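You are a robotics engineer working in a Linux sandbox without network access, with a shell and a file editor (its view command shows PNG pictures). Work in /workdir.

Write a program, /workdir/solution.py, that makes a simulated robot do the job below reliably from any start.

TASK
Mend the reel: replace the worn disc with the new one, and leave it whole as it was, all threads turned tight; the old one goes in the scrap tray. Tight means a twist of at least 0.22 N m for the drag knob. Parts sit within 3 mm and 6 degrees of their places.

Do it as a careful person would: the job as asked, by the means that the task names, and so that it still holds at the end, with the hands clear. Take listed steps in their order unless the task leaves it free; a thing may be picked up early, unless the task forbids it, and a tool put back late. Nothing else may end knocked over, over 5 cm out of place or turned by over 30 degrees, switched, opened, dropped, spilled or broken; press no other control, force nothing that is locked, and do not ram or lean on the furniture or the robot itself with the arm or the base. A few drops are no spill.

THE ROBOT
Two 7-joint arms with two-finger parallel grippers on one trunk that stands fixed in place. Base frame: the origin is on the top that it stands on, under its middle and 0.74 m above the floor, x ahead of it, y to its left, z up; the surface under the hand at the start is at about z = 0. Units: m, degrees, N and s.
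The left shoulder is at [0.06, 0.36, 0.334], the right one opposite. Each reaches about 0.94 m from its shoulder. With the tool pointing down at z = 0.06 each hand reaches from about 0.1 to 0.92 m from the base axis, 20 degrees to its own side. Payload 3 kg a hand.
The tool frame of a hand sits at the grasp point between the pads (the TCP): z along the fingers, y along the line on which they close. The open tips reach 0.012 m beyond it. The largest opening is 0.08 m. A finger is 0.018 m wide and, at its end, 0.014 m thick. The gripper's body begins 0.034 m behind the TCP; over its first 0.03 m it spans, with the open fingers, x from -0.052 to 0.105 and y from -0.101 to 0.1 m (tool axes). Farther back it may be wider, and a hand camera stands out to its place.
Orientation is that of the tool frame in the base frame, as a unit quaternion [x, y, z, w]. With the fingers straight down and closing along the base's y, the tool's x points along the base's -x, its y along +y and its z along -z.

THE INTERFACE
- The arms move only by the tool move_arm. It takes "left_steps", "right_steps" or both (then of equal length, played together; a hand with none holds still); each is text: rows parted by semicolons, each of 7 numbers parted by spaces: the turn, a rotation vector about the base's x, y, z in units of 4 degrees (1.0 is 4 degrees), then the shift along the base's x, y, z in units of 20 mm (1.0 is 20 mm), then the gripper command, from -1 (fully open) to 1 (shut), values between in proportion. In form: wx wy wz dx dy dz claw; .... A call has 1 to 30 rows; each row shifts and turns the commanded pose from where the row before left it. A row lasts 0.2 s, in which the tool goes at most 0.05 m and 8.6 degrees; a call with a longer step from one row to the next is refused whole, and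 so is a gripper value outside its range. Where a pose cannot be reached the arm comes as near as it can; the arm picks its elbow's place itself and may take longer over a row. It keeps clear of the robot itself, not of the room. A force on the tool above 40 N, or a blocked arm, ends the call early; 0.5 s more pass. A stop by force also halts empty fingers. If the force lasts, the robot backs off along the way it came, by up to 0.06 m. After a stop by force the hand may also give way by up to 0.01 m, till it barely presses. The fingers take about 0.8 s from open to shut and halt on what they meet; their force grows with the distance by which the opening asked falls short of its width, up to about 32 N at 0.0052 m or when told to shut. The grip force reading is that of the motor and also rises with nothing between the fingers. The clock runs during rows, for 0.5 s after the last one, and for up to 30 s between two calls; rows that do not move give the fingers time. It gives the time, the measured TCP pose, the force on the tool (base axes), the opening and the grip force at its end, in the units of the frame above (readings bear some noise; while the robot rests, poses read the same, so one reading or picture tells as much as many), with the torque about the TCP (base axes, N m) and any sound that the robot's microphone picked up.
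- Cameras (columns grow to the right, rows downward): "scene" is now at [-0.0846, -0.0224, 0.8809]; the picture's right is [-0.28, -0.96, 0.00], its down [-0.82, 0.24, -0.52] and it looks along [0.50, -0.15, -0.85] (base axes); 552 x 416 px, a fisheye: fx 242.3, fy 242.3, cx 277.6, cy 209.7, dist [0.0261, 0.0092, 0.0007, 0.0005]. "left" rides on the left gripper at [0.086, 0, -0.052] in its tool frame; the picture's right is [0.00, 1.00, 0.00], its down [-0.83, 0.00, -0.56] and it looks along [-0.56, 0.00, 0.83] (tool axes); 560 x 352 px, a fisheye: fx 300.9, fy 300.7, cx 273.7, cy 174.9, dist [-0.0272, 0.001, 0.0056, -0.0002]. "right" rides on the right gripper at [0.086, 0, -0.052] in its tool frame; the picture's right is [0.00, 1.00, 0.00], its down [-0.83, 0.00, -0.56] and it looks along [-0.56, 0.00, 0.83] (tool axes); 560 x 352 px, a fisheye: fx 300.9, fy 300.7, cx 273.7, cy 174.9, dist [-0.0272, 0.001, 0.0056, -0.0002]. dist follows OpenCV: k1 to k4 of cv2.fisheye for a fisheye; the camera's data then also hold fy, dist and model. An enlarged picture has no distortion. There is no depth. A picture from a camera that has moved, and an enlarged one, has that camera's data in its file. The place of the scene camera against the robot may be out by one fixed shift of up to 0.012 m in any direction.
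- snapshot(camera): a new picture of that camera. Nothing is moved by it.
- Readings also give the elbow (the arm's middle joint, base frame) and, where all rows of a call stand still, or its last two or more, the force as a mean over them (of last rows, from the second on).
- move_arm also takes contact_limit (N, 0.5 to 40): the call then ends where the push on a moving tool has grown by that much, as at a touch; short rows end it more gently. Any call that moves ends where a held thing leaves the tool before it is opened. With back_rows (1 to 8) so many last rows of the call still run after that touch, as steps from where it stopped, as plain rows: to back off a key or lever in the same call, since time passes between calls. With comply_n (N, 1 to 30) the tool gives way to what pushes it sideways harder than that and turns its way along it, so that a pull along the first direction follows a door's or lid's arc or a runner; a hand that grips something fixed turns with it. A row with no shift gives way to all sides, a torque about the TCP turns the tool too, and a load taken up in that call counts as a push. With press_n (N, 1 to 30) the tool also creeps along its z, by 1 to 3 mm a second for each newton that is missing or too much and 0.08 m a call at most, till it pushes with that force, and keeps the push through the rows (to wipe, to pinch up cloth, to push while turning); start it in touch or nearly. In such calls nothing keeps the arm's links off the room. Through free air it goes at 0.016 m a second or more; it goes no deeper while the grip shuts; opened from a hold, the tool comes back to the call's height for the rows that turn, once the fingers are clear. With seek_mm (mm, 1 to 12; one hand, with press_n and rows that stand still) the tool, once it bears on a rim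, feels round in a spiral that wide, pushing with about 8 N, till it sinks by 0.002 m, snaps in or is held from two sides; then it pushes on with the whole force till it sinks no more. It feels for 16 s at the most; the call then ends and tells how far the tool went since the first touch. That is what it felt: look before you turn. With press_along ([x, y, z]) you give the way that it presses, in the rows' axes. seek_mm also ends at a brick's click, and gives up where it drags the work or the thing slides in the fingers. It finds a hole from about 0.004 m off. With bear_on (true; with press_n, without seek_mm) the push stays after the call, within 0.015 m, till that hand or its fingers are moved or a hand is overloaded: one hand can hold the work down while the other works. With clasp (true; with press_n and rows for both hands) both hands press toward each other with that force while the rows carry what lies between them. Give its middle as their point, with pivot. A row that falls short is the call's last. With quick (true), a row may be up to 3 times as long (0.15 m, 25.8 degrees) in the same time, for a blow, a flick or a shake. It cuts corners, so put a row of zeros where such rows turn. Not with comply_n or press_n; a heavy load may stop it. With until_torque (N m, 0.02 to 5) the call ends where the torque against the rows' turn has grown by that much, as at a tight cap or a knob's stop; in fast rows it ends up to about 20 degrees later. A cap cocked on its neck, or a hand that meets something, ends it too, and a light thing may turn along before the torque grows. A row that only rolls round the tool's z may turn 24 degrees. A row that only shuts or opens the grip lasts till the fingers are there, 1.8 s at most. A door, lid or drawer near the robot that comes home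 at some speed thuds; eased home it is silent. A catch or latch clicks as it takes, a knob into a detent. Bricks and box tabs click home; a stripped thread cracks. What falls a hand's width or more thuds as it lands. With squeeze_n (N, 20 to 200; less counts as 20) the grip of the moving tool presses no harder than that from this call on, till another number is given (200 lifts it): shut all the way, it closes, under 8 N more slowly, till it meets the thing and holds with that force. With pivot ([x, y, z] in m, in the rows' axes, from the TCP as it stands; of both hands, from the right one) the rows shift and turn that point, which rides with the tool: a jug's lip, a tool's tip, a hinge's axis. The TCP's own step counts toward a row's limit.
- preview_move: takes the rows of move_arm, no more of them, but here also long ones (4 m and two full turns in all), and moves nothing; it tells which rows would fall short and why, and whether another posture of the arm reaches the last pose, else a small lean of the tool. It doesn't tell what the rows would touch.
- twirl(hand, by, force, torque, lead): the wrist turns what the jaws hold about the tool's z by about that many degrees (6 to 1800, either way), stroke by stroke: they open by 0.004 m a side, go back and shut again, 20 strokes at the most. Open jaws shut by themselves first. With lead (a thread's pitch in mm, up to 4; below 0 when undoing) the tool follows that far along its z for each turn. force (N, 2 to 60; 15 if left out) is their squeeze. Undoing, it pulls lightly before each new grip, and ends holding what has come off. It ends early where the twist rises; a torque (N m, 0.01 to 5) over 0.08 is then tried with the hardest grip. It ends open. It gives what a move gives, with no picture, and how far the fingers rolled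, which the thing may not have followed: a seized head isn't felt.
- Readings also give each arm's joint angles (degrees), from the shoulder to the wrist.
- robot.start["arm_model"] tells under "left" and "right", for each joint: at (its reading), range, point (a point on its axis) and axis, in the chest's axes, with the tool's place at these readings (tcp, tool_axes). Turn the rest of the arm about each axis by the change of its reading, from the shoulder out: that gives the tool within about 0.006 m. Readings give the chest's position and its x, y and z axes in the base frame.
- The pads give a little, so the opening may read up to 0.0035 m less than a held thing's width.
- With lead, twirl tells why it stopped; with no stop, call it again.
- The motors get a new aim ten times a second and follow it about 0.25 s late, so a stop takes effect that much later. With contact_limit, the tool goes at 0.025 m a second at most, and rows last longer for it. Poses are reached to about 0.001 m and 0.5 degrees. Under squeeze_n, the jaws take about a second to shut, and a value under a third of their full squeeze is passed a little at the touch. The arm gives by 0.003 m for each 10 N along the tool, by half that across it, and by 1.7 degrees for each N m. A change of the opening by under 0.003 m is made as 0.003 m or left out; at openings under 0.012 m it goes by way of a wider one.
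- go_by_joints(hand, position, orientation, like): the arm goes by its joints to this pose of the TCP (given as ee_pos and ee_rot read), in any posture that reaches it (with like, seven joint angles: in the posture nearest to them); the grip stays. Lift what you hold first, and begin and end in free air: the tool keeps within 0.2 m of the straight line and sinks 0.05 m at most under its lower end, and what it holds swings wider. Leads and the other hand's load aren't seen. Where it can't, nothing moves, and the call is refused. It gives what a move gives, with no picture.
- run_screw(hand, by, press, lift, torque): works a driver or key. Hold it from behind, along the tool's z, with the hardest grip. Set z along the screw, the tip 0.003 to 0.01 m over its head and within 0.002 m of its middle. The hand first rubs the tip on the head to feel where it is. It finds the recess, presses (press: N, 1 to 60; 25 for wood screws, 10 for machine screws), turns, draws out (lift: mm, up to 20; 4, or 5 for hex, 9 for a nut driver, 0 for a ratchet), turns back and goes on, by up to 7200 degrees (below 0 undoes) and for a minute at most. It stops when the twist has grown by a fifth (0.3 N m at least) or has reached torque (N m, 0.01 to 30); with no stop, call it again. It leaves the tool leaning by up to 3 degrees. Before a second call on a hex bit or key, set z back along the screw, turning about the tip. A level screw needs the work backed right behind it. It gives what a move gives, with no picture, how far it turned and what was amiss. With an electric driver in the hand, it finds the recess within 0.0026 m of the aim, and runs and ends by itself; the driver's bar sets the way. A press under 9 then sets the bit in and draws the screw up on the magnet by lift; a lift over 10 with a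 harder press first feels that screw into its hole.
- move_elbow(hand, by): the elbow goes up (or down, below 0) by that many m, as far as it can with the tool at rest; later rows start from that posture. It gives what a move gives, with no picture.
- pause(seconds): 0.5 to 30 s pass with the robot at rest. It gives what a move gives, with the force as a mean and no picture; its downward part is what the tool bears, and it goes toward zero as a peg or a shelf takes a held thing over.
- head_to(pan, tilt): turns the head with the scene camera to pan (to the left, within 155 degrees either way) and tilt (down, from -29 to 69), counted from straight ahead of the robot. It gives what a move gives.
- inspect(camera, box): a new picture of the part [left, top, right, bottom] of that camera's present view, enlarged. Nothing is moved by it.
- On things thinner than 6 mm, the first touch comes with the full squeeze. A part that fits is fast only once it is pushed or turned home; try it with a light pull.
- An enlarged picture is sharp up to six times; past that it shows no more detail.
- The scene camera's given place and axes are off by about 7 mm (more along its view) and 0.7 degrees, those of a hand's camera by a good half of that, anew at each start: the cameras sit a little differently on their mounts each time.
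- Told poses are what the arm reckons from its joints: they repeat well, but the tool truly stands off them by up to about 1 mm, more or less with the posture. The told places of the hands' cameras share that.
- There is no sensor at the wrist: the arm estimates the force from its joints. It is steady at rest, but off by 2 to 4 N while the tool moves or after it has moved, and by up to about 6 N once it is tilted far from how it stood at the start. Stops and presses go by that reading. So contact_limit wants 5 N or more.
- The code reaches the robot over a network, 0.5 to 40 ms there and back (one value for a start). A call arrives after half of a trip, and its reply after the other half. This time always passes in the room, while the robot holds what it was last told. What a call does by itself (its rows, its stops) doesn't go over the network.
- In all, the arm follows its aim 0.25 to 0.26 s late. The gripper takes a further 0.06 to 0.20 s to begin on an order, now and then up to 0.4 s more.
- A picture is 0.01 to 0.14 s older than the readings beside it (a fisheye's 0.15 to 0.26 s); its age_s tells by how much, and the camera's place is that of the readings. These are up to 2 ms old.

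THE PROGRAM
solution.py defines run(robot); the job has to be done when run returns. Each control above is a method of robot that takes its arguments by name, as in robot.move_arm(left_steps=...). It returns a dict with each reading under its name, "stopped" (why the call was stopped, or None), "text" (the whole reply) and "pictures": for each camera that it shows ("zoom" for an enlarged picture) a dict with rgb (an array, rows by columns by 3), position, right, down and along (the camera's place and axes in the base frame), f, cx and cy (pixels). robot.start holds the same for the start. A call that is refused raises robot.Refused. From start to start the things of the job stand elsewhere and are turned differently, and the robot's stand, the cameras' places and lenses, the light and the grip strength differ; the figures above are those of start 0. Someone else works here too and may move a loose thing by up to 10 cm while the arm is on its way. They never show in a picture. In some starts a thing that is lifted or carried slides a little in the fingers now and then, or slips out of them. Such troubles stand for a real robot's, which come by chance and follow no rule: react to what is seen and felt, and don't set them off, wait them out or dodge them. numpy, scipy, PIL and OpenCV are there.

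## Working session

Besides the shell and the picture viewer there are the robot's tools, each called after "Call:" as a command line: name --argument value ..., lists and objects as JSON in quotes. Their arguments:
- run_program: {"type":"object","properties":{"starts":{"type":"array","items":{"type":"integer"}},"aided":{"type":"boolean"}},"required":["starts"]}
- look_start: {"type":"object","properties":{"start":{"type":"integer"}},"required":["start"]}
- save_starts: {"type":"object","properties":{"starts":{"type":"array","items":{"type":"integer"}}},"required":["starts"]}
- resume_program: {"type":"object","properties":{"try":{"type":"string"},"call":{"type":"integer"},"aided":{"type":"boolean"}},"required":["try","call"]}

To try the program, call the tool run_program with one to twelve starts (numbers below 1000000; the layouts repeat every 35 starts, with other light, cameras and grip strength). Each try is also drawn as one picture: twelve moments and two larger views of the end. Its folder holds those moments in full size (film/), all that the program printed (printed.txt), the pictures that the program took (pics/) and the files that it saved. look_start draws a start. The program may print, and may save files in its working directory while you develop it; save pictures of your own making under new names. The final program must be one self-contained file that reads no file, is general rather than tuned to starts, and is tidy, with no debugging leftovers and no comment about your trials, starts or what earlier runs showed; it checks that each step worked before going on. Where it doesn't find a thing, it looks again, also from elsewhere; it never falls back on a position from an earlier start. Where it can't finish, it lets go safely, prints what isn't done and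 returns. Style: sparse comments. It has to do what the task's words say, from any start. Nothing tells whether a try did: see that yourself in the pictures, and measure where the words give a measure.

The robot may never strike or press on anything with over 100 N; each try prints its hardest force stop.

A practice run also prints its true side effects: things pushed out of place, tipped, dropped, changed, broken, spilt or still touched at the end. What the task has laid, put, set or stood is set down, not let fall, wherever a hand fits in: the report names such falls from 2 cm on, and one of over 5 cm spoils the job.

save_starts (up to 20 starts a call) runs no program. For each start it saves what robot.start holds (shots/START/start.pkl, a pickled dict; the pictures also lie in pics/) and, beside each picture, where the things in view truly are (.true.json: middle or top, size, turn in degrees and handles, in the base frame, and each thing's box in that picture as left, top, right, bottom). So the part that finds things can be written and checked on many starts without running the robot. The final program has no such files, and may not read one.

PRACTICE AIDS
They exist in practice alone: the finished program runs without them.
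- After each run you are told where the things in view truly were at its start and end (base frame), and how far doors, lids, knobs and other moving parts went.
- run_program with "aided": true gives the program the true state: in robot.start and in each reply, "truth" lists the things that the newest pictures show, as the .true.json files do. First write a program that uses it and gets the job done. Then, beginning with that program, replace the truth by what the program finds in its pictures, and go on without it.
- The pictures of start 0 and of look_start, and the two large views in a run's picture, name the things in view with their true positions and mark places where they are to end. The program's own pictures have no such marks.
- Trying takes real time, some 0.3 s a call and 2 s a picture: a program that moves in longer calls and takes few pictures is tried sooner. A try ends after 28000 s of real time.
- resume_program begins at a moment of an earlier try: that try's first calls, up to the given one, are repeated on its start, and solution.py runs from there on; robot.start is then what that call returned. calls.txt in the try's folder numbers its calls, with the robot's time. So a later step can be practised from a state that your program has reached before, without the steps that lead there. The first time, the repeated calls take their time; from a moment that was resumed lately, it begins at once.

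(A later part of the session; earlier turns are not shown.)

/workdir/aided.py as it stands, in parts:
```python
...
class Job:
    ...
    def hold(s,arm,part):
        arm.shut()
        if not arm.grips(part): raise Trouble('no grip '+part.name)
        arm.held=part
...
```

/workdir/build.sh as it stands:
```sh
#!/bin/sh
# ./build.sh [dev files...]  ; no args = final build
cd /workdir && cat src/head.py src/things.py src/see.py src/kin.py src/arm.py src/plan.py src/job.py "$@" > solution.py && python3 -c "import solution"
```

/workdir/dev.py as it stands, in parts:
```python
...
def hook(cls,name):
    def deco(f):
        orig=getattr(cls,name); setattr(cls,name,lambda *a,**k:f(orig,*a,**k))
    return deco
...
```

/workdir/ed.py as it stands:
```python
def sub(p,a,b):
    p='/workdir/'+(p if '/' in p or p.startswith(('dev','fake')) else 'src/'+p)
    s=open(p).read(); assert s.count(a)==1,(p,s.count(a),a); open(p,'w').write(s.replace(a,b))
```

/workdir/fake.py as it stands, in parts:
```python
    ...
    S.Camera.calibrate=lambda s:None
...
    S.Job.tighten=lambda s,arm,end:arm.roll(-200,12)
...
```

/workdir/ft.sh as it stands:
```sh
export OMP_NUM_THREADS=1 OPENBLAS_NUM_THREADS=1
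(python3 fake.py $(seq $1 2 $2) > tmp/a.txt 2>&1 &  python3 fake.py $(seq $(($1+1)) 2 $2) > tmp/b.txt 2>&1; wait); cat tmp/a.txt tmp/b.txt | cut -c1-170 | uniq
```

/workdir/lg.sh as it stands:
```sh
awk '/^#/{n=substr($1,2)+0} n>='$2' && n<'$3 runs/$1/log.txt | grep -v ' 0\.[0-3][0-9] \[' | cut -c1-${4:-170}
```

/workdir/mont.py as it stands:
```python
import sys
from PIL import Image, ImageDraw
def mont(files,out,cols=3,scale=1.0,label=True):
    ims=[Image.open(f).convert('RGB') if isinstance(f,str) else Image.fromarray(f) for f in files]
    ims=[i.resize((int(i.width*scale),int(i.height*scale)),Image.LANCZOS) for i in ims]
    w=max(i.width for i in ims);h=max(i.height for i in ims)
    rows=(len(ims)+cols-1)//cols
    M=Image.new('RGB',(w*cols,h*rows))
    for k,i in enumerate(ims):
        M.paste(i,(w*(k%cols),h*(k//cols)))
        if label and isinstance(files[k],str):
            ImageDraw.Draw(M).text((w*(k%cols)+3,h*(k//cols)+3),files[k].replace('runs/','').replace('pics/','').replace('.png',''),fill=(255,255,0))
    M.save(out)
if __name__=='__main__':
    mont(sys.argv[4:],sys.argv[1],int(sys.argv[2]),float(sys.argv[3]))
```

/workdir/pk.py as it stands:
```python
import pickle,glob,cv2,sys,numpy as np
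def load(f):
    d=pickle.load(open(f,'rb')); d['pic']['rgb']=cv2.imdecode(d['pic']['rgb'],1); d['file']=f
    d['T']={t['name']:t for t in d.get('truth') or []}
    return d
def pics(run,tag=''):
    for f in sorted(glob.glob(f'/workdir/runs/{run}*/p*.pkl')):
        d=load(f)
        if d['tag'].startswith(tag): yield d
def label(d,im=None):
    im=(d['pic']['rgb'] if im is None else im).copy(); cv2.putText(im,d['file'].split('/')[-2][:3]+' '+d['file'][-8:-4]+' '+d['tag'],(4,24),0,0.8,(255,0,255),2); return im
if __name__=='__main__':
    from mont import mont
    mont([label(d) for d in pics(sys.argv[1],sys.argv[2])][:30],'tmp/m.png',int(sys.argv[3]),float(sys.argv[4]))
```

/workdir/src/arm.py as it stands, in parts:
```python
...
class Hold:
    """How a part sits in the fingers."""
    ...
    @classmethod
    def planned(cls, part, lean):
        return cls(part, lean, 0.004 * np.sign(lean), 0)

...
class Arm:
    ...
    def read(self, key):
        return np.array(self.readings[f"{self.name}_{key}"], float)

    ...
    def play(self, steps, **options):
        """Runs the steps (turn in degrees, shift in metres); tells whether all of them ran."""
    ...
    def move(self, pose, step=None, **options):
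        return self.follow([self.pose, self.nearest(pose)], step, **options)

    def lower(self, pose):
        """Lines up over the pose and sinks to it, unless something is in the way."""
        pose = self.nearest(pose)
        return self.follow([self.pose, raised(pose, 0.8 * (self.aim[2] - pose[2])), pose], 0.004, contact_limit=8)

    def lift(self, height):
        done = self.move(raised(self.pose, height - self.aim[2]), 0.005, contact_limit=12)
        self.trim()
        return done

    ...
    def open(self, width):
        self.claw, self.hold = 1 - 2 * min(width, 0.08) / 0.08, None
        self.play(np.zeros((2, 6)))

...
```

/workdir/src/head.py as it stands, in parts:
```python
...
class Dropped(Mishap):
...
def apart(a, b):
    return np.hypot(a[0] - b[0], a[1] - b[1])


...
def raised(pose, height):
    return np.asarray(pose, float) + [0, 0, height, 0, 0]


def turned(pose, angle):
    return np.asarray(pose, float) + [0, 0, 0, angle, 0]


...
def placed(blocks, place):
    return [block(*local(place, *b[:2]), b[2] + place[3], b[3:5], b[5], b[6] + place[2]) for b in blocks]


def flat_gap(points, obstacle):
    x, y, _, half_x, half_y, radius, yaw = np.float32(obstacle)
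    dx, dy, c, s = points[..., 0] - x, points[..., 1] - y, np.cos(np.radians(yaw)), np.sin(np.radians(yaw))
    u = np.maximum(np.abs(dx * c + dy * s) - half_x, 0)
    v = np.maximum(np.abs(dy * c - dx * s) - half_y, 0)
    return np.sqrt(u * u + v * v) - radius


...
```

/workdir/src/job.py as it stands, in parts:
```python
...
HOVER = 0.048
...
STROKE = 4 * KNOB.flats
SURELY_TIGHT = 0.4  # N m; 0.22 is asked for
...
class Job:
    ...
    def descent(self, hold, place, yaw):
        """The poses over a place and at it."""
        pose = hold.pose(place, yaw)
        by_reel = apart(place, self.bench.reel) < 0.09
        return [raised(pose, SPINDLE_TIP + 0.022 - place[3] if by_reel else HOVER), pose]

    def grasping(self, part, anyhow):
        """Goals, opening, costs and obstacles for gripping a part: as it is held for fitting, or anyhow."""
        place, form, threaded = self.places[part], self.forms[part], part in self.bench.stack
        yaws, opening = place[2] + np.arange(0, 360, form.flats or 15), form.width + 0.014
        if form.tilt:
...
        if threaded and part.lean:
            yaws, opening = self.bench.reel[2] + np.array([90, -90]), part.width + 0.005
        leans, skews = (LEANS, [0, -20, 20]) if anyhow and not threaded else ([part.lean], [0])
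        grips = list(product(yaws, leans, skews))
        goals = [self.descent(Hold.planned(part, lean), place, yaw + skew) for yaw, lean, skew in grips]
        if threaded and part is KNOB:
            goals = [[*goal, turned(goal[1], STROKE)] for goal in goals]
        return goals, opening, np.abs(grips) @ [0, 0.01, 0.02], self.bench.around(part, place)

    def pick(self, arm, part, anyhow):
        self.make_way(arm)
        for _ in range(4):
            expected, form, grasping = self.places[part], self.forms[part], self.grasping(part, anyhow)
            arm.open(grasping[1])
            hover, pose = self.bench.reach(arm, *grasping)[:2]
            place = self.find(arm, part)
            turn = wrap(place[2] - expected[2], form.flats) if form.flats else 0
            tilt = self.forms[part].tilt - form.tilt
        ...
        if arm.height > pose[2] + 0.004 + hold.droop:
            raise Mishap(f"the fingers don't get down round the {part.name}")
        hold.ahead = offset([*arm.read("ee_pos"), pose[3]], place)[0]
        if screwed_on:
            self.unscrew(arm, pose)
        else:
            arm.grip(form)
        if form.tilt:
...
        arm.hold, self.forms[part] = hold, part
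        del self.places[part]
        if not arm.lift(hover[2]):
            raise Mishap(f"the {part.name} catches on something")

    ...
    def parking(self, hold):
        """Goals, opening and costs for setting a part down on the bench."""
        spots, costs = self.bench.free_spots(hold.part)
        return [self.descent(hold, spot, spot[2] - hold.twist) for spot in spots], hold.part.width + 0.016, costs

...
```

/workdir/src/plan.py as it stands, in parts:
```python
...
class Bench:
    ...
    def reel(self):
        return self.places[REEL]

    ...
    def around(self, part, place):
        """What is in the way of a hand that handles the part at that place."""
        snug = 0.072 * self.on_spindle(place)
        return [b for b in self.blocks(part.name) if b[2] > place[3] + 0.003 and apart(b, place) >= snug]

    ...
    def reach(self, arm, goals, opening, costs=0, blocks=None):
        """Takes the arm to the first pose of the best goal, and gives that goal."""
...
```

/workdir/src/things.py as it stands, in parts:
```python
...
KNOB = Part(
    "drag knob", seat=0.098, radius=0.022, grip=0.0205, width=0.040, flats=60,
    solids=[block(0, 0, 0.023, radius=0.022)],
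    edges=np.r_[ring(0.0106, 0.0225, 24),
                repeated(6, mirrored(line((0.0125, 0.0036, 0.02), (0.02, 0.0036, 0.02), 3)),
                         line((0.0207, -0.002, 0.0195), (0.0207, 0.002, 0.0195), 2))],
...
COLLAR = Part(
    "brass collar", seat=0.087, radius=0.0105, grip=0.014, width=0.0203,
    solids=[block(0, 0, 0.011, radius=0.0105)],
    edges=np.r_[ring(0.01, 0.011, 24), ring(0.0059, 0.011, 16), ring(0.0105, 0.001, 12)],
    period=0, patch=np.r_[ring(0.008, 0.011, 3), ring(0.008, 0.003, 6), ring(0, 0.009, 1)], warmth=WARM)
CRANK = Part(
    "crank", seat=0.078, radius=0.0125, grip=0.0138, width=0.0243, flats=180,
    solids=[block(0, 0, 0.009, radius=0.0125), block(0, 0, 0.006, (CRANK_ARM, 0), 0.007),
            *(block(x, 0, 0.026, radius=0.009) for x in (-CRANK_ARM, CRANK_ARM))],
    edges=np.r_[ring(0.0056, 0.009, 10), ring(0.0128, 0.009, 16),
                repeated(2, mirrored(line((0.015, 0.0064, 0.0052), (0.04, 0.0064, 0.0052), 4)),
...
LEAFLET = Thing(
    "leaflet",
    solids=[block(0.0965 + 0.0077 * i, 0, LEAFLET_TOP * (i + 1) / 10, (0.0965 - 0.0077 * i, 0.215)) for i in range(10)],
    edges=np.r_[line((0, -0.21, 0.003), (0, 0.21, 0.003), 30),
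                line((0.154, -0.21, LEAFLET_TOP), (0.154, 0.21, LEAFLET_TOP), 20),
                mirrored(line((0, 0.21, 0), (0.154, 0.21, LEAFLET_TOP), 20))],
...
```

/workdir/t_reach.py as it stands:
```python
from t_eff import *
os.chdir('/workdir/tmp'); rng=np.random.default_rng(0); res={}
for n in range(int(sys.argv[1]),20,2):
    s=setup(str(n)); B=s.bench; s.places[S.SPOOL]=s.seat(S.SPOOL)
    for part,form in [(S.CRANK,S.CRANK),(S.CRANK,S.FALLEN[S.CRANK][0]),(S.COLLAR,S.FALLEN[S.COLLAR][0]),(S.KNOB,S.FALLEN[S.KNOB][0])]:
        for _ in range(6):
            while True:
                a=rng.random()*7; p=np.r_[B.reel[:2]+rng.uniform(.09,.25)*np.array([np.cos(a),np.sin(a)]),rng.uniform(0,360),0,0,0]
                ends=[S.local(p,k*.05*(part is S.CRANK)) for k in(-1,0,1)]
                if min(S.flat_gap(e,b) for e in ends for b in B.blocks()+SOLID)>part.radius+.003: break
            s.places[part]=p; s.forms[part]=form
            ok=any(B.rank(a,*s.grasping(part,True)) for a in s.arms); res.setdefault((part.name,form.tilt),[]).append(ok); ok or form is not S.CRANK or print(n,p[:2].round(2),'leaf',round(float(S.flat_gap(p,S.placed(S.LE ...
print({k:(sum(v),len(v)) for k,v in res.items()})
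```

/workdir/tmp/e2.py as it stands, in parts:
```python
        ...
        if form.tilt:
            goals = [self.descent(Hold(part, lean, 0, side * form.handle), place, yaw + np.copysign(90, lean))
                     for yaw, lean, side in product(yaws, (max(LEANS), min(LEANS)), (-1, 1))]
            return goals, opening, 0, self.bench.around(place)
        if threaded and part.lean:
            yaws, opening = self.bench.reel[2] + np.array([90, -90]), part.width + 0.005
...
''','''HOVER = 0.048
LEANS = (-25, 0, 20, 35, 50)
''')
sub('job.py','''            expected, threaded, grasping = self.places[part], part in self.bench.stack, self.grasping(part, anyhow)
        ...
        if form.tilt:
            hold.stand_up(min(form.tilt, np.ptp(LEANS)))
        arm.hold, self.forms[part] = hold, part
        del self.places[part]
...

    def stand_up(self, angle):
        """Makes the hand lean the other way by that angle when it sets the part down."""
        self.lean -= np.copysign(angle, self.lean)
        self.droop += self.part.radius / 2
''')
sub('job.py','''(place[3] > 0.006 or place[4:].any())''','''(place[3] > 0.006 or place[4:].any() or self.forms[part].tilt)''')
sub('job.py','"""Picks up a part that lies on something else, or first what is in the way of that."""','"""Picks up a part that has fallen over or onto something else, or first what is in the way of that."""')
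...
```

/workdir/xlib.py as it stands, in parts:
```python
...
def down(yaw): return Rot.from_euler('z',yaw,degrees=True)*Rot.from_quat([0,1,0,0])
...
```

```bash
cd /workdir && python3 - <<'E'
from ed import sub
sub('fake.py','S.Job.read_yaws=lambda s:None','S.Job.read_yaws=lambda s,a:None')
sub('job.py','''            goals = [self.descent(Hold(part, lean, 0, side * form.handle), place, yaw + np.copysign(90, lean))
                     for yaw, lean, side in product(yaws, (max(LEANS), min(LEANS)), (-1, 1))]
            return goals, opening, 0, self.bench.around(part, place)
''','''            grips = [(Hold(part, lean, 0, side * form.handle), place, yaw - np.copysign(90, LEANS[lean]))
                     for yaw, lean, side in product(yaws, LEANS, (-1, 1))]
            costs = [max(form.tilt - abs(LEANS[hold.lean]), 0) / 25 for hold, *_ in grips]
            return [self.descent(*grip) for grip in grips], opening, costs, self.bench.around(part, place)
''')
sub('job.py','LEANS = (-25, 0, 20, 35, 50)\n','LEANS = {-25: 75, 0: 50, 20: -45, 35: -60, 50: -75}  # leans that clear the bench, and the widest turn from each\n')
sub('job.py','''            hold.stand_up(min(form.tilt, np.ptp(LEANS)))
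''','''            # Set down with this other lean, the part comes to stand again.
            hold.lean += np.clip(LEANS[round(hold.lean)], -form.tilt, form.tilt)
            hold.droop += part.radius / 2
''')
sub('arm.py','''
    def stand_up(self, angle):
        """Makes the hand lean the other way by that angle when it sets the part down."""
        self.lean -= np.copysign(angle, self.lean)
        self.droop += self.part.radius / 2
''','')
sub('./t_reach.py',"res.setdefault((part.name,form.tilt),[]).append(ok);","res.setdefault((part.name,form.tilt),[]).append(ok); ok or form is not S.CRANK or print(n,p[:2].round(2),'leaf',round(float(S.flat_gap(p,S.placed(S.LEAFLET.solids,s.places[S.LEAFLET])[0])),2),'r',round(S.apart(p,B.reel),2),end=' | ');")
E
./build.sh dev.py; export OMP_NUM_THREADS=1; (python3 t_reach.py 0 >tmp/a1.txt & python3 t_reach.py 1; wait); cat tmp/a1.txt; sh ft.sh 6 7
```

```text
1 [ 0.1  -0.26] leaf 0.37 r 0.23 | 3 [ 0.1  -0.25] leaf 0.23 r 0.19 | 3 [ 0.17 -0.26] leaf 0.16 r 0.17 | 7 [ 0.08 -0.02] leaf 0.3 r 0.17 | 9 [ 0.16 -0.1 ] leaf 0.26 r 0.12 | 11 [ 0.32 -0.07] leaf 0.05 r 0.11 | 13 [ 0.1  -0.21] leaf 0.35 r 0.22 | 13 [ 0.43 -0.19] leaf 0.04 r 0.11 | 13 [ 0.3  -0.39] leaf 0.13 r 0.19 | 15 [ 0.33 -0.36] leaf 0.3 r 0.23 | 17 [ 0.22 -0.18] leaf 0.27 r 0.12 | 19 [ 0.08 -0.21] leaf 0.29 r 0.11 | 19 [0.09 0.05] leaf 0.27 r 0.22 | {('crank', 0): (47, 60), ('crank', 90): (46, 60), ('brass collar', 90): (31, 60), ('drag knob', 44): (30, 60)}
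0 [ 0.19 -0.28] leaf 0.17 r 0.13 | 2 [ 0.47 -0.15] leaf 0.03 r 0.17 | 2 [ 0.42 -0.16] leaf 0.07 r 0.13 | 2 [ 0.39 -0.08] leaf 0.03 r 0.1 | 4 [ 0.3  -0.17] leaf 0.03 r 0.18 | 4 [ 0.31 -0.05] leaf 0.04 r 0.14 | 6 [0.11 0.03] leaf 0.31 r 0.18 | 6 [0.33 0.06] leaf 0.09 r 0.12 | 6 [ 0.16 -0.1 ] leaf 0.24 r 0.12 | 8 [ 0.43 -0.12] leaf 0.03 r 0.14 | 8 [ 0.19 -0.15] leaf 0.23 r 0.11 | 8 [ 0.16 -0.3 ] leaf 0.35 r 0.22 | 10 [ 0.37 -0.04] leaf 0.05 r 0.15 | 12 [ 0.35 -0.02] leaf 0.04 r 0.15 | 12 [ 0.35 -0.14] leaf 0.03 r 0.14 | 12 [ 0.11 -0.1 ] leaf 0.27 r 0.11 | 14 [0.28 0.05] leaf 0.06 r 0.18 | 16 [0.28 0.04] leaf 0.07 r 0.11 | {('crank', 0): (42, 60), ('crank', 90): (50, 60), ('brass collar', 90): (31, 60), ('drag knob', 44): (28, 60)}
6 ok 87 437 gbj 0 0 carry 3.5 top 0.17 
7 ok 101 494 gbj 1 0 carry 4.1 top 0.17 l:pick:0 l:pick:0
```

```bash
cd /workdir && python3 - <<'E'
from ed import sub
s=open('src/job.py').read()
a=s.index("        if form.tilt:\n            grips = [(Hold"); b=s.index("    def pick(")
s=s[:a]+'''        if threaded and part.lean:
            yaws, opening = self.bench.reel[2] + np.array([90, -90]), part.width + 0.005
        leans, skews = (LEANS, [0, -20, 20]) if form.tilt or (anyhow and not threaded) else ([part.lean], [0])
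        goals, costs = [], []
        for yaw, lean, skew, aside in product(yaws, leans, skews, {-form.handle, form.handle}):
            across = np.copysign(90, -LEANS[lean]) * (form.tilt > 0)
            goal = self.descent(Hold.planned(part, lean, aside), place, yaw + skew + across)
            goals.append([*goal, turned(goal[1], STROKE)] if threaded and part is KNOB else goal)
            costs.append(0.01 * abs(lean) + 0.02 * abs(skew) + 0.05 * max(form.tilt - abs(LEANS[lean]), 0))
        return goals, opening, costs, self.bench.around(part, place)

'''+s[b:]
open('src/job.py','w').write(s)
sub('arm.py','''    def planned(cls, part, lean):
        return cls(part, lean, 0.004 * np.sign(lean), 0)''','''    def planned(cls, part, lean, aside=0):
        return cls(part, lean, 0.004 * np.sign(lean), aside)''')
E
cat > tip.py <<'E'

# test rig: lays parts down fallen over (grip with lean, release with the other lean)
_tipped=set(); _rnd=np.random.default_rng()
@hook(Job,'next_step')
def _(orig,s):
    for part in (KNOB,COLLAR,CRANK):
        if part not in _tipped and part not in s.bench.stack:
            _tipped.add(part); arm=s.left; keep=dict(LEANS)
            try:
                place=s.places[part]; hold=Hold.planned(part,50); off={KNOB:30,COLLAR:0,CRANK:90}[part]
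                if part is CRANK: hold.aside=.05
                arm.open(part.width+.014-.008*(part is CRANK))
                goals=[raised(s.descent(hold,place,place[2]+off+y),.005*(part is CRANK)) for y in range(0,360,part.flats or 30)]
                hover,pose=s.bench.reach(arm,goals,part.width+.014,0,s.bench.around(part,place)); arm.lower(pose)
                arm.claw=1.; arm.play(np.zeros((3,6)),squeeze_n=30); arm.lift(hover[2]); del s.places[part]
                hold.lean=-25; hold.twist=place[2]-pose[3]; arm.hold=hold
                hover,pose=s.bench.reach(arm,*s.parking(hold)); p=raised(pose,.022); p[4]=-36; arm.move(p); s.places[part]=hold.place(pose)
                arm.open(part.width+.016); arm.move(hover); raise Dropped(part,hold.place(pose))
            except OutOfReach: print('rig: no reach',part.name)
    return orig(s)
E
./build.sh dev.py; export OMP_NUM_THREADS=1; (python3 t_reach.py 0 >tmp/a1.txt & python3 t_reach.py 1 > tmp/a2.txt; wait); cat tmp/a[12].txt | grep -o '{.*'; sh ft.sh 8 9; ./build.sh dev.py tip.py
```

```text
{('crank', 0): (42, 60), ('crank', 90): (54, 60), ('brass collar', 90): (45, 60), ('drag knob', 44): (36, 60)}
{('crank', 0): (47, 60), ('crank', 90): (53, 60), ('brass collar', 90): (39, 60), ('drag knob', 44): (38, 60)}
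8 ok 81 426 gbj 0 0 carry 3.3 top 0.38 
9 ok 90 450 gbj 0 0 carry 3.4 top 0.17 
```

Call:
run_program --starts '[141,142,143,145,148,152]' --aided true

```text
start 141: the program ran to its end; ended at 1363 s after 587 calls; force stops 0; side effects: none; picture: runs/027_start141/film.png
truly, at the start (base frame, m): new disc middle [0.301, -0.385, 0.005], turned 143.0 degrees; line spool middle [0.32, -0.2, 0.058], turned -90.0 degrees; reel crank middle [0.32, -0.2, 0.091], turned -90.0 degrees; brass collar middle [0.32, -0.2, 0.092], turned -90.0 degrees; drag knob middle [0.32, -0.2, 0.109], turned -90.0 degrees; scrap top [0.214, -0.006, 0.004], turned -91.0 degrees; leaflet middle [0.579, -0.105, 0.133], turned -95.0 degrees
truly, at the end (base frame, m): new disc middle [0.32, -0.2, 0.033], turned 23.0 degrees; line spool middle [0.32, -0.2, 0.058], turned -90.0 degrees; reel crank middle [0.32, -0.2, 0.091], turned 90.0 degrees; brass collar middle [0.321, -0.2, 0.092], turned 142.0 degrees; drag knob middle [0.32, -0.2, 0.109], turned -165.0 degrees; worn disc middle [0.215, -0.006, 0.009], turned 179.0 degrees; scrap top [0.214, -0.006, 0.004], turned -91.0 degrees
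#113 Setback: the drag knob left the fingers.
#149 Setback: the brass collar left the fingers.
#182 Setback: the fingers have missed the brass collar.
#205 Setback: the fingers have missed the brass collar.
#228 Setback: the fingers have missed the brass collar.
#246 Setback: the brass collar is not where it was.
#284 Setback: the crank left the fingers.
#453 Setback: the brass collar is not where it was.
The new disc is in, the drag knob is tight and the worn disc lies in the scrap tray.
t 1362.5 cpu 241

start 142: the program ran to its end; ended at 748 s after 348 calls; force stops 0; side effects: none; picture: runs/027_start142/film.png
truly, at the start (base frame, m): new disc middle [0.462, -0.243, 0.005], turned 115.0 degrees; line spool middle [0.297, -0.127, 0.058], turned -45.0 degrees; reel crank middle [0.297, -0.127, 0.091], turned -45.0 degrees; brass collar middle [0.297, -0.127, 0.092], turned -45.0 degrees; drag knob middle [0.297, -0.127, 0.109], turned -45.0 degrees; scrap top [0.144, 0.111, 0.004], turned -49.0 degrees; leaflet middle [0.5, -0.01, 0.133], turned -38.0 degrees
truly, at the end (base frame, m): new disc middle [0.297, -0.127, 0.033], turned 40.0 degrees; line spool middle [0.296, -0.128, 0.058], turned -45.0 degrees; reel crank middle [0.079, -0.221, 0.013], turned -42.0 degrees; brass collar middle [0.476, -0.174, 0.005], turned -142.0 degrees; drag knob middle [0.405, -0.191, 0.012], turned -44.0 degrees; worn disc middle [0.144, 0.112, 0.009], turned 20.0 degrees; scrap top [0.144, 0.111, 0.004], turned -49.0 degrees
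rig: no reach drag knob
rig: no reach brass collar
rig: no reach crank
#208 Setback: the spool left the fingers.
#271 Setback: the crank is not where it was.
#286 Setback: no hand gets at the crank.
#297 Setback: no hand gets at the crank.
#308 Setback: no hand gets at the crank.
#319 Setback: no hand gets at the crank.
#330 Setback: no hand gets at the crank.
#341 Setback: no hand gets at the crank.
Stopped, as the crank doesn't get where it should. Not done: fitting the crank, fitting the brass collar, fitting the drag knob.
t 743.6 cpu 139

start 143: the program ran to its end; ended at 1170 s after 461 calls; force stops 0; side effects: none; picture: runs/027_start143/film.png
truly, at the start (base frame, m): new disc middle [0.263, -0.276, 0.005], turned 101.0 degrees; line spool middle [0.22, -0.1, 0.058], turned -90.0 degrees; reel crank middle [0.22, -0.1, 0.091], turned -90.0 degrees; brass collar middle [0.22, -0.1, 0.092], turned -90.0 degrees; drag knob middle [0.22, -0.1, 0.109], turned -90.0 degrees; scrap top [0.133, 0.118, 0.004], turned -85.0 degrees; leaflet middle [0.434, -0.16, 0.133], turned -93.0 degrees
truly, at the end (base frame, m): new disc middle [0.22, -0.099, 0.033], turned 72.0 degrees; line spool middle [0.22, -0.099, 0.058], turned -90.0 degrees; reel crank middle [0.446, 0.345, 0.011], turned 29.0 degrees; brass collar middle [0.448, 0.264, 0.005], turned 174.0 degrees; drag knob middle [0.365, 0.082, 0.012], turned -154.0 degrees; worn disc middle [0.134, 0.118, 0.009], turned -175.0 degrees; scrap top [0.133, 0.118, 0.004], turned -85.0 degrees
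#113 Setback: the drag knob left the fingers.
#149 Setback: the brass collar left the fingers.
#170 Setback: the crank left the fingers.
#194 Setback: the crank left the fingers.
#211 Setback: the crank is not where it was.
#228 Setback: the crank is not where it was.
#244 Setback: the crank is not where it was.
#260 Setback: the crank is not where it was.
#361 Setback: the crank is not where it was.
#378 Setback: the crank is not where it was.
#394 Setback: the crank is not where it was.
#410 Setback: the crank is not where it was.
#426 Setback: the crank is not where it was.
#442 Setback: the crank is not where it was.
#458 Setback: the crank is not where it was.
Stopped, as too much has gone wrong. Not done: fitting the crank, fitting the brass collar, fitting the drag knob.
t 1170.1 cpu 275

start 145: the program ran to its end; ended at 1350 s after 605 calls; force stops 0; side effects: none; picture: runs/027_start145/film.png
truly, at the start (base frame, m): new disc middle [0.342, -0.146, 0.005], turned -17.0 degrees; line spool middle [0.226, -0.057, 0.058], turned -45.0 degrees; reel crank middle [0.226, -0.057, 0.091], turned -45.0 degrees; brass collar middle [0.226, -0.057, 0.092], turned -45.0 degrees; drag knob middle [0.226, -0.057, 0.109], turned -45.0 degrees; scrap top [0.108, 0.183, 0.004], turned -46.0 degrees; leaflet middle [0.485, 0.072, 0.133], turned -44.0 degrees
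truly, at the end (base frame, m): new disc middle [0.226, -0.056, 0.033], turned -48.0 degrees; line spool middle [0.227, -0.057, 0.058], turned -45.0 degrees; reel crank middle [0.227, -0.057, 0.091], turned -45.0 degrees; brass collar middle [0.226, -0.057, 0.093], turned -97.0 degrees; drag knob middle [0.423, -0.116, 0.012], turned -19.0 degrees; worn disc middle [0.111, 0.188, 0.009], turned -106.0 degrees; scrap top [0.108, 0.183, 0.004], turned -46.0 degrees
#113 Setback: the drag knob left the fingers.
#176 Setback: the brass collar left the fingers.
rig: no reach crank
#315 Setback: the drag knob is not where it was.
#345 Setback: the drag knob is not where it was.
#387 Setback: the drag knob is not where it was.
#429 Setback: the drag knob is not where it was.
#471 Setback: the drag knob is not where it was.
#501 Setback: the drag knob is not where it was.
#535 Setback: the drag knob is not where it was.
#577 Setback: the drag knob is not where it was.
Stopped, as the drag knob doesn't get where it should. Not done: fitting the drag knob.
t 1349.6 cpu 436

start 148: the program ran to its end; ended at 887 s after 356 calls; force stops 0; side effects: none; picture: runs/027_start148/film.png
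truly, at the start (base frame, m): new disc middle [0.267, -0.296, 0.005], turned -72.0 degrees; line spool middle [0.297, -0.127, 0.058], turned -45.0 degrees; reel crank middle [0.297, -0.127, 0.091], turned -45.0 degrees; brass collar middle [0.297, -0.127, 0.092], turned -45.0 degrees; drag knob middle [0.297, -0.127, 0.109], turned -45.0 degrees; scrap top [0.103, 0.065, 0.004], turned -40.0 degrees; leaflet middle [0.378, 0.13, 0.133], turned -47.0 degrees
truly, at the end (base frame, m): new disc middle [0.267, -0.296, 0.005], turned -72.0 degrees; line spool middle [0.297, -0.127, 0.058], turned -45.0 degrees; reel crank middle [0.297, -0.127, 0.091], turned -45.0 degrees; brass collar middle [0.297, -0.127, 0.093], turned -45.0 degrees; drag knob middle [0.599, -0.143, 0.02], turned 120.0 degrees; scrap top [0.103, 0.065, 0.004], turned -40.0 degrees
#112 Setback: the drag knob left the fingers.
Stopped, as the drag knob is nowhere to be seen. Not done: fitting the new disc, fitting the drag knob, scrapping the worn disc.
t 887.0 cpu 224

start 152: the program ran to its end; ended at 959 s after 390 calls; force stops 0; side effects: none; picture: runs/027_start152/film.png
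truly, at the start (base frame, m): new disc middle [0.232, -0.284, 0.005], turned -54.0 degrees; line spool middle [0.22, -0.1, 0.058], turned -90.0 degrees; reel crank middle [0.22, -0.1, 0.091], turned -90.0 degrees; brass collar middle [0.22, -0.1, 0.092], turned -90.0 degrees; drag knob middle [0.22, -0.1, 0.109], turned -90.0 degrees; scrap top [0.108, 0.152, 0.004], turned -60.0 degrees; leaflet middle [0.487, 0.009, 0.133], turned -95.0 degrees
truly, at the end (base frame, m): new disc middle [0.22, -0.1, 0.033], turned -114.0 degrees; line spool middle [0.22, -0.1, 0.058], turned -92.0 degrees; reel crank middle [0.221, -0.1, 0.091], turned -90.0 degrees; brass collar middle [0.22, -0.1, 0.092], turned 21.0 degrees; drag knob middle [0.22, -0.1, 0.109], turned -51.0 degrees; worn disc middle [0.102, 0.149, 0.009], turned 169.0 degrees; scrap top [0.108, 0.152, 0.004], turned -60.0 degrees
#112 Setback: the drag knob left the fingers.
#183 Setback: the brass collar left the fingers.
rig: no reach crank
The new disc is in, the drag knob is tight and the worn disc lies in the scrap tray.
t 958.4 cpu 155
```

```bash
cd /workdir; cat > ev.sh <<'E'
# sh ev.sh RUN a b NAME : compact events for one part
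sh lg.sh $1 $2 $3 400 | grep -E "MISHAP|STEP|TRUTH.*$4|see.*$4|squeeze|TOUCH" | sed -E "s/ [0-9.]+s$//; s/F\[[^]]*\] Tz[-0-9.]* //; s/stopped in row [0-9]+ \([a-z ]+\): //; s/\.0([] ])/\1/g; s/^ +TRUTH .*$4 ([^;]*).*/T \1/; s/>> //; s/(brass|drag) //" | awk '/^T /{t=$0;next} /^see/{if($2==k){if($5>b){b=$5;l=$0}; all=all" "$5; next}; if(l)print l" <"all; if(t)print t; t=""; k=$2;b=$5;l=$0;all=$5;next} {if(l)print l" <"all; if(t)print t; t="";l="";k="";print} END{if(l)print l" <"all}'
E
sh ev.sh 027_start142 120 272 crank | tail -12; echo; sh ev.sh 027_start141 113 260 collar;  echo; sh ev.sh 027_start143 168 230 crank
```

```text
STEP ('fit' 'spool')
#228 mo l 3r squeeze=30 t552 [0.3462 -0.3025 0.0385] [135.6 0] o0.0333 g29.3 
#234 mo l* 16r contact=6 t574 [0.2968 -0.1276 0.0779] [90.9 0] o0.0323 g28.7 TOUCH
STEP ('take' 'spool')
#243 mo l 3r squeeze=30 t593 [0.2966 -0.1269 0.0787] [81.9 0] o0.0333 g29.1 
#247 mo l* 30r contact=6 t613 [0.3775 -0.3031 0.0403] [135.7 -0] o0.0333 g28.7 TOUCH
STEP ('fit' 'spool')
#256 mo l 3r squeeze=30 t628 [0.3768 -0.3025 0.0398] [120.1 -0] o0.0336 g29.2 
#262 mo l* 16r contact=6 t651 [0.297 -0.1266 0.0782] [73.7 0] o0.0336 g29.3 TOUCH
STEP ('fit' 'crank')
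T [0.079, -0.221, 0.013] y-42 t0
MISHAP the crank is not where it was

MISHAP the knob left the fingers
STEP ('take' 'collar')
see p0127 left collar 0.53 [0.3208 -0.2003 0.087] [90 0 0] err [0.8 -0.3 0] <0.53
#129 mo l 3r squeeze=30 t290 [0.3212 -0.2004 0.1005] [15.1 0] o0.0187 g25.6 
T [0.431, -0.079, 0.054] y83 t0
#134 mo l* 30r contact=6 t313 [0.4297 -0.0798 0.0131] [-165.1 0] o0.0187 g25.3 TOUCH
T [0.431, -0.079, 0.005] y83 t0
see p0137 left collar 0.74 [0.4317 -0.0788 0.0003] [-83 3 -5] err [0.7 0.2 0.3] <0.68 0.74 0.45
#143 mo l 3r squeeze=30 t336 [0.428 -0.078 0.0172] [-30.3 50] o0.0187 g25.7 
T [0.412, 0.162, 0.005] y84 t180
MISHAP the collar left the fingers
see p0157 scene collar 0.45 [0.5001 0.0811 0.024] [267 3 29] err [88.1 -80.9 24] <0.45
see p0158 scene collar 0.40 [0.4987 0.0824 0.0267] [-11 2 26] err [86.7 -79.6 26.7] <0.40
see p0160 scene collar@90 0.40 [0.4962 0.0805 0.0265] [-95 0 0] err [84.2 -81.5 26.5] <0.40
see p0164 scene collar 0.41 [0.4111 -0.2451 -0.0001] [-4 -5 -1] err [-0.9 -407.1 -0.1] <0.41
see p0165 scene collar@90 0.48 [0.288 -0.2253 0.064] [51 0 0] err [-124 -387.3 64] <0.40 0.48
see p0168 scene collar 0.67 [0.2947 -0.384 0.0073] [6 -7 -3] err [-117.3 -546 7.3] <0.66 0.67 0.43
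STEP ('clear' 'collar')
see p0176 left collar 0.60 [0.3076 -0.3944 0.016] [-4 7 -7] err [-104.4 -556.4 16] <0.55 0.60 0.49
see p0180 left collar 0.58 [0.3053 -0.3928 0.01] [0 0 0] err [-106.7 -554.8 10] <0.58 0.57 0.47
#182 mo l 3r squeeze=30 t400 [0.3055 -0.3921 0.0243] [-59.7 0] o0 g11.9 
MISHAP the fingers have missed the collar
see p0192 scene collar 0.70 [0.292 -0.3829 0.0104] [-2 -3 5] err [-120 -544.9 10.4] <0.68 0.70 0.45
STEP ('clear' 'collar')
see p0199 left collar 0.62 [0.3075 -0.3929 0.0132] [-3 7 -8] err [-104.5 -554.9 13.2] <0.57 0.62 0.47
see p0203 left collar 0.59 [0.3056 -0.3927 0.01] [0 0 0] err [-106.4 -554.7 10] <0.59 0.59 0.48
#205 mo l 3r squeeze=30 t458 [0.3056 -0.3925 0.0242] [-59.9 0] o0 g8.6 
MISHAP the fingers have missed the collar
see p0215 scene collar 0.69 [0.2932 -0.3841 0.0072] [4 -1 7] err [-118.8 -546.1 7.2] <0.67 0.69 0.45
STEP ('clear' 'collar')
see p0222 left collar 0.61 [0.3051 -0.3906 0.0101] [-5 13 -8] err [-106.9 -552.6 10.1] <0.57 0.61 0.43
see p0226 left collar 0.55 [0.3025 -0.3955 0.01] [0 0 0] err [-109.5 -557.5 10] <0.55 0.54 0.46
#228 mo l 3r squeeze=30 t517 [0.3021 -0.3956 0.0238] [-89.8 0] o0 g8.5 
MISHAP the fingers have missed the collar
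see p0238 scene collar 0.69 [0.294 -0.3856 0.0073] [6 -15 2] err [-118 -547.6 7.3] <0.64 0.69 0.45
STEP ('clear' 'collar')
see p0245 left collar 0.54 [0.3066 -0.3784 0.0111] [4 -11 5] err [-105.4 -540.4 11.1] <0.54 0.49
MISHAP the collar is not where it was
see p0254 scene collar 0.69 [0.292 -0.3833 0.0095] [5 -4 9] err [-120 -545.3 9.5] <0.64 0.69 0.46
see p0255 scene collar 0.67 [0.2957 -0.3834 0.0081] [5 -8 -11] err [-116.3 -545.4 8.1] <0.63 0.67 0.45
STEP ('take' 'crank')

T [0.464, 0.345, 0.013] y-2 t0
MISHAP the crank left the fingers
see p0178 scene crank 0.76 [0.4613 0.351 0.0004] [-182 -1 -0] err [-2.7 6 0.4] <0.75 0.76 0.40
see p0179 scene crank 0.75 [0.4612 0.3515 0] [-181 0 0] err [-2.8 6.5 0] <0.75 0.75
#187 mo l 3r squeeze=30 t448 [0.4113 0.357 0.0219] [-91.7 50] o0.0152 g26.4 
T [0.446, 0.345, 0.011] y29 t108
MISHAP the crank left the fingers
see p0201 scene crank@108 0.60 [0.448 0.3452 0] [-331 0 0] err [2 0.2 5] <0.47 0.60
see p0202 scene crank@108 0.60 [0.4482 0.3455 0] [-331 0 0] err [2.2 0.5 5] <0.46 0.60
STEP ('clear' 'crank')
MISHAP the crank is not where it was
see p0218 scene crank@108 0.60 [0.4479 0.3455 0] [-331 0 0] err [1.9 0.5 5] <0.46 0.60
see p0219 scene crank@108 0.61 [0.4482 0.3454 0] [-331 0 0] err [2.2 0.4 5] <0.46 0.61
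STEP ('clear' 'crank')
MISHAP the crank is not where it was
```

```bash
cd /workdir && sh ev.sh 027_start145 110 142 knob;  sh ev.sh 027_start145 305 346 knob | grep -v "scene.* 0\.[0-3][0-9] \[" ; echo; sh ev.sh 027_start141 282 312 crank; echo;  sh ev.sh 027_start152 110 150 knob| grep -v "scene.* 0\.[0-3][0-9] \["; sh ev.sh 027_start152 181 210 collar;  sh ev.sh 027_start148 110 113 knob
```

```text
T [0.423, -0.116, 0.012] y-19 t180
MISHAP the knob left the fingers
see p0121 scene knob 0.49 [0.4189 -0.1154 0] [222 0 0] err [-4.1 0.6 0] <0.49 0.49
see p0122 scene knob 0.47 [0.4189 -0.1156 0] [222 0 0] err [-4.1 0.4 0] <0.47 0.45
see p0123 scene knob 0.47 [0.419 -0.1152 0] [42 0 0] err [-4 0.8 0] <0.47 0.47
see p0124 scene knob 0.46 [0.4191 -0.1156 0] [42 0 0] err [-3.9 0.4 0] <0.46 0.46
#306 mo l* 22r contact=6 t779 [0.2263 -0.0579 0.1008] [-14.4 0] o0.02 g28.7 TOUCH
STEP ('fit' 'knob')
see p0314 left knob 0.40 [0.4192 -0.1198 -0.0061] [41 -4 6] err [-3.8 -3.8 -6.1] <0.40
MISHAP the knob is not where it was
see p0322 scene knob 0.47 [0.4189 -0.1156 0] [42 0 0] err [-4.1 0.4 0] <0.47 0.47
see p0323 scene knob 0.48 [0.4189 -0.1156 0] [42 0 0] err [-4.1 0.4 0] <0.48 0.48
see p0324 scene knob 0.48 [0.4194 -0.1158 0.0001] [41 -2 -1] err [-3.6 0.2 0.1] <0.47 0.48
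see p0325 scene knob 0.46 [0.4191 -0.1156 0] [41 0 0] err [-3.9 0.4 0] <0.46 0.46
see p0340 left knob 0.47 [0.4203 -0.1137 -0.004] [42 4 3] err [-2.7 2.3 -4] <0.41 0.47
STEP ('fit' 'knob')
see p0344 left knob 0.40 [0.4213 -0.1194 -0.0084] [39 -4 5] err [-1.7 -3.4 -8.4] <0.40
MISHAP the knob is not where it was

T [0.509, 0.225, 0.011] y163 t108
MISHAP the crank left the fingers
see p0291 scene crank@108 0.56 [0.51 0.2298 0] [-198 0 0] err [1 4.8 5] <0.46 0.56
see p0292 scene crank@108 0.55 [0.5101 0.2297 0] [-198 0 0] err [1.1 4.7 5] <0.46 0.55
see p0293 scene crank@108 0.56 [0.5097 0.23 0] [163 0 0] err [0.7 5 5] <0.44 0.56
see p0312 left crank@108 0.53 [0.5119 0.2305 0] [-196 0 0] err [2.9 5.5 5] <0.47 0.53
STEP ('clear' 'crank')

T [0.284, -0.002, 0.014] y-91 t23
MISHAP the knob left the fingers
see p0119 scene knob 0.54 [0.2824 -0.0041 0.002] [512 -13 -0] err [-1.6 -2.1 8] <0.46 0.54
see p0120 scene knob 0.57 [0.2827 -0.0042 0.0007] [512 -14 2] err [-1.3 -2.2 6.7] <0.46 0.57
see p0121 scene knob 0.55 [0.2832 -0.0035 0.0002] [-28 -12 0] err [-0.8 -1.5 6.2] <0.46 0.55
see p0122 scene knob 0.60 [0.2842 -0.0062 -0.001] [-29 -21 0] err [0.2 -4.2 5] <0.44 0.60
see p0123 scene knob 0.57 [0.2836 -0.0039 0.0002] [-27 -14 -1] err [-0.4 -1.9 6.2] <0.45 0.57
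see p0124 scene knob 0.55 [0.2815 -0.0039 0.0024] [-29 -13 1] err [-2.5 -1.9 8.4] <0.47 0.55
see p0140 left knob 0.66 [0.28 -0.0068 -0.0019] [507 -20 -2] err [-4 -4.8 4.1] <0.66
STEP ('clear' 'knob')
see p0144 left knob 0.68 [0.284 -0.0041 0.0045] [509 -19 -2] err [-0 -2.1 10.5] <0.68 0.40
see p0148 left knob 0.67 [0.2824 -0.0037 0.0044] [507 -18 2] err [-1.6 -1.7 10.4] <0.67 0.42
T [0.269, 0.033, 0.005] y5 t180
MISHAP the collar left the fingers
see p0190 scene collar 0.86 [0.2702 0.0325 0.0055] [174 3 -23] err [1.2 -0.5 5.5] <0.84 0.86 0.45
see p0191 scene collar 0.86 [0.2705 0.0325 0.0042] [180 3 -24] err [1.5 -0.5 4.2] <0.84 0.86 0.44
STEP ('take' 'crank')
#200 mo l 3r squeeze=30 t460 [0.2206 -0.1012 0.0913] [-90.3 -0] o0.0243 g28.3 
#206 mo l* 30r contact=6 t490 [0.4678 0.3411 0.0131] [90.2 -0] o0.0243 g28 TOUCH
T [0.599, -0.143, 0.02] y120 t90
MISHAP the knob left the fingers
```

```bash
cd /workdir; sh ev.sh 027_start142 120 150 crank | tail -3;  sh ev.sh 027_start141 313 345 crank; sh lg.sh 027_start143 206 211 150 | grep -v TRUTH; python3 - <<'E'
import pk,glob
from mont import mont
L=[pk.load('/workdir/runs/027_start143/p0210.pkl')]+[d for d in pk.pics('027_start141') if 313<=int(d['file'][-8:-4])<=335 and d['camera']!='scene'][:2]
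mont([pk.label(d) for d in L],'tmp/m.png',3,0.6)
E
```

```text
STEP ('take' 'spool')
#143 mo l 3r squeeze=30 t321 [0.2963 -0.1269 0.0778] [134.7 0] o0.0323 g29.9 
#147 mo l* 30r contact=6 t341 [0.3495 -0.3036 0.0421] [-179.3 0] o0.0323 g29.4 TOUCH
see p0318 left crank@108 0.42 [0.5119 0.2331 0] [-195 0 0] err [2.9 8.1 5] <0.42
#320 mo l 3r squeeze=30 t724 [0.5619 0.2239 0.0173] [75.2 -25] o0.0151 g25.5 
T [0.525, 0.215, 0.051] y-45 t33
#324 mo l* 30r contact=6 t741 [0.4916 0.2533 0.0306] [-134.9 50] o0.0151 g25 TOUCH
T [0.528, 0.218, 0.013] y-49 t0
see p0328 left crank 0.56 [0.5281 0.2191 -0] [-409 3 0] err [0.1 1.1 -0] <0.52 0.56
STEP ('take' 'spool')
#334 mo l 3r squeeze=30 t766 [0.3206 -0.2009 0.0784] [150.5 -0] o0.0335 g26 
#338 mo l* 30r contact=6 t784 [0.3494 -0.0411 0.0403] [151 -0] o0.0335 g25.8 TOUCH
STEP ('scrap' 'worn disc')
#207 mo l 30r t501 [0.4815 0.0035 0.4399] [135.9 -5] F[1.1 -1.5 -0.2] Tz-0.03 o0.03 g0.1 
#208 mo l 30r t508 [0.4701 0.0476 0.4171] [-60.8 -25] F[1.6 -0.1 -0.4] Tz0.02 o0.03 g0.0 
#209 mo l 23r t513 [0.4056 0.3167 0.0651] [-60.7 -25] F[0.2 0.3 0.5] Tz0.04 o0.03 g0.0 
>> MISHAP the crank is not where it was
```

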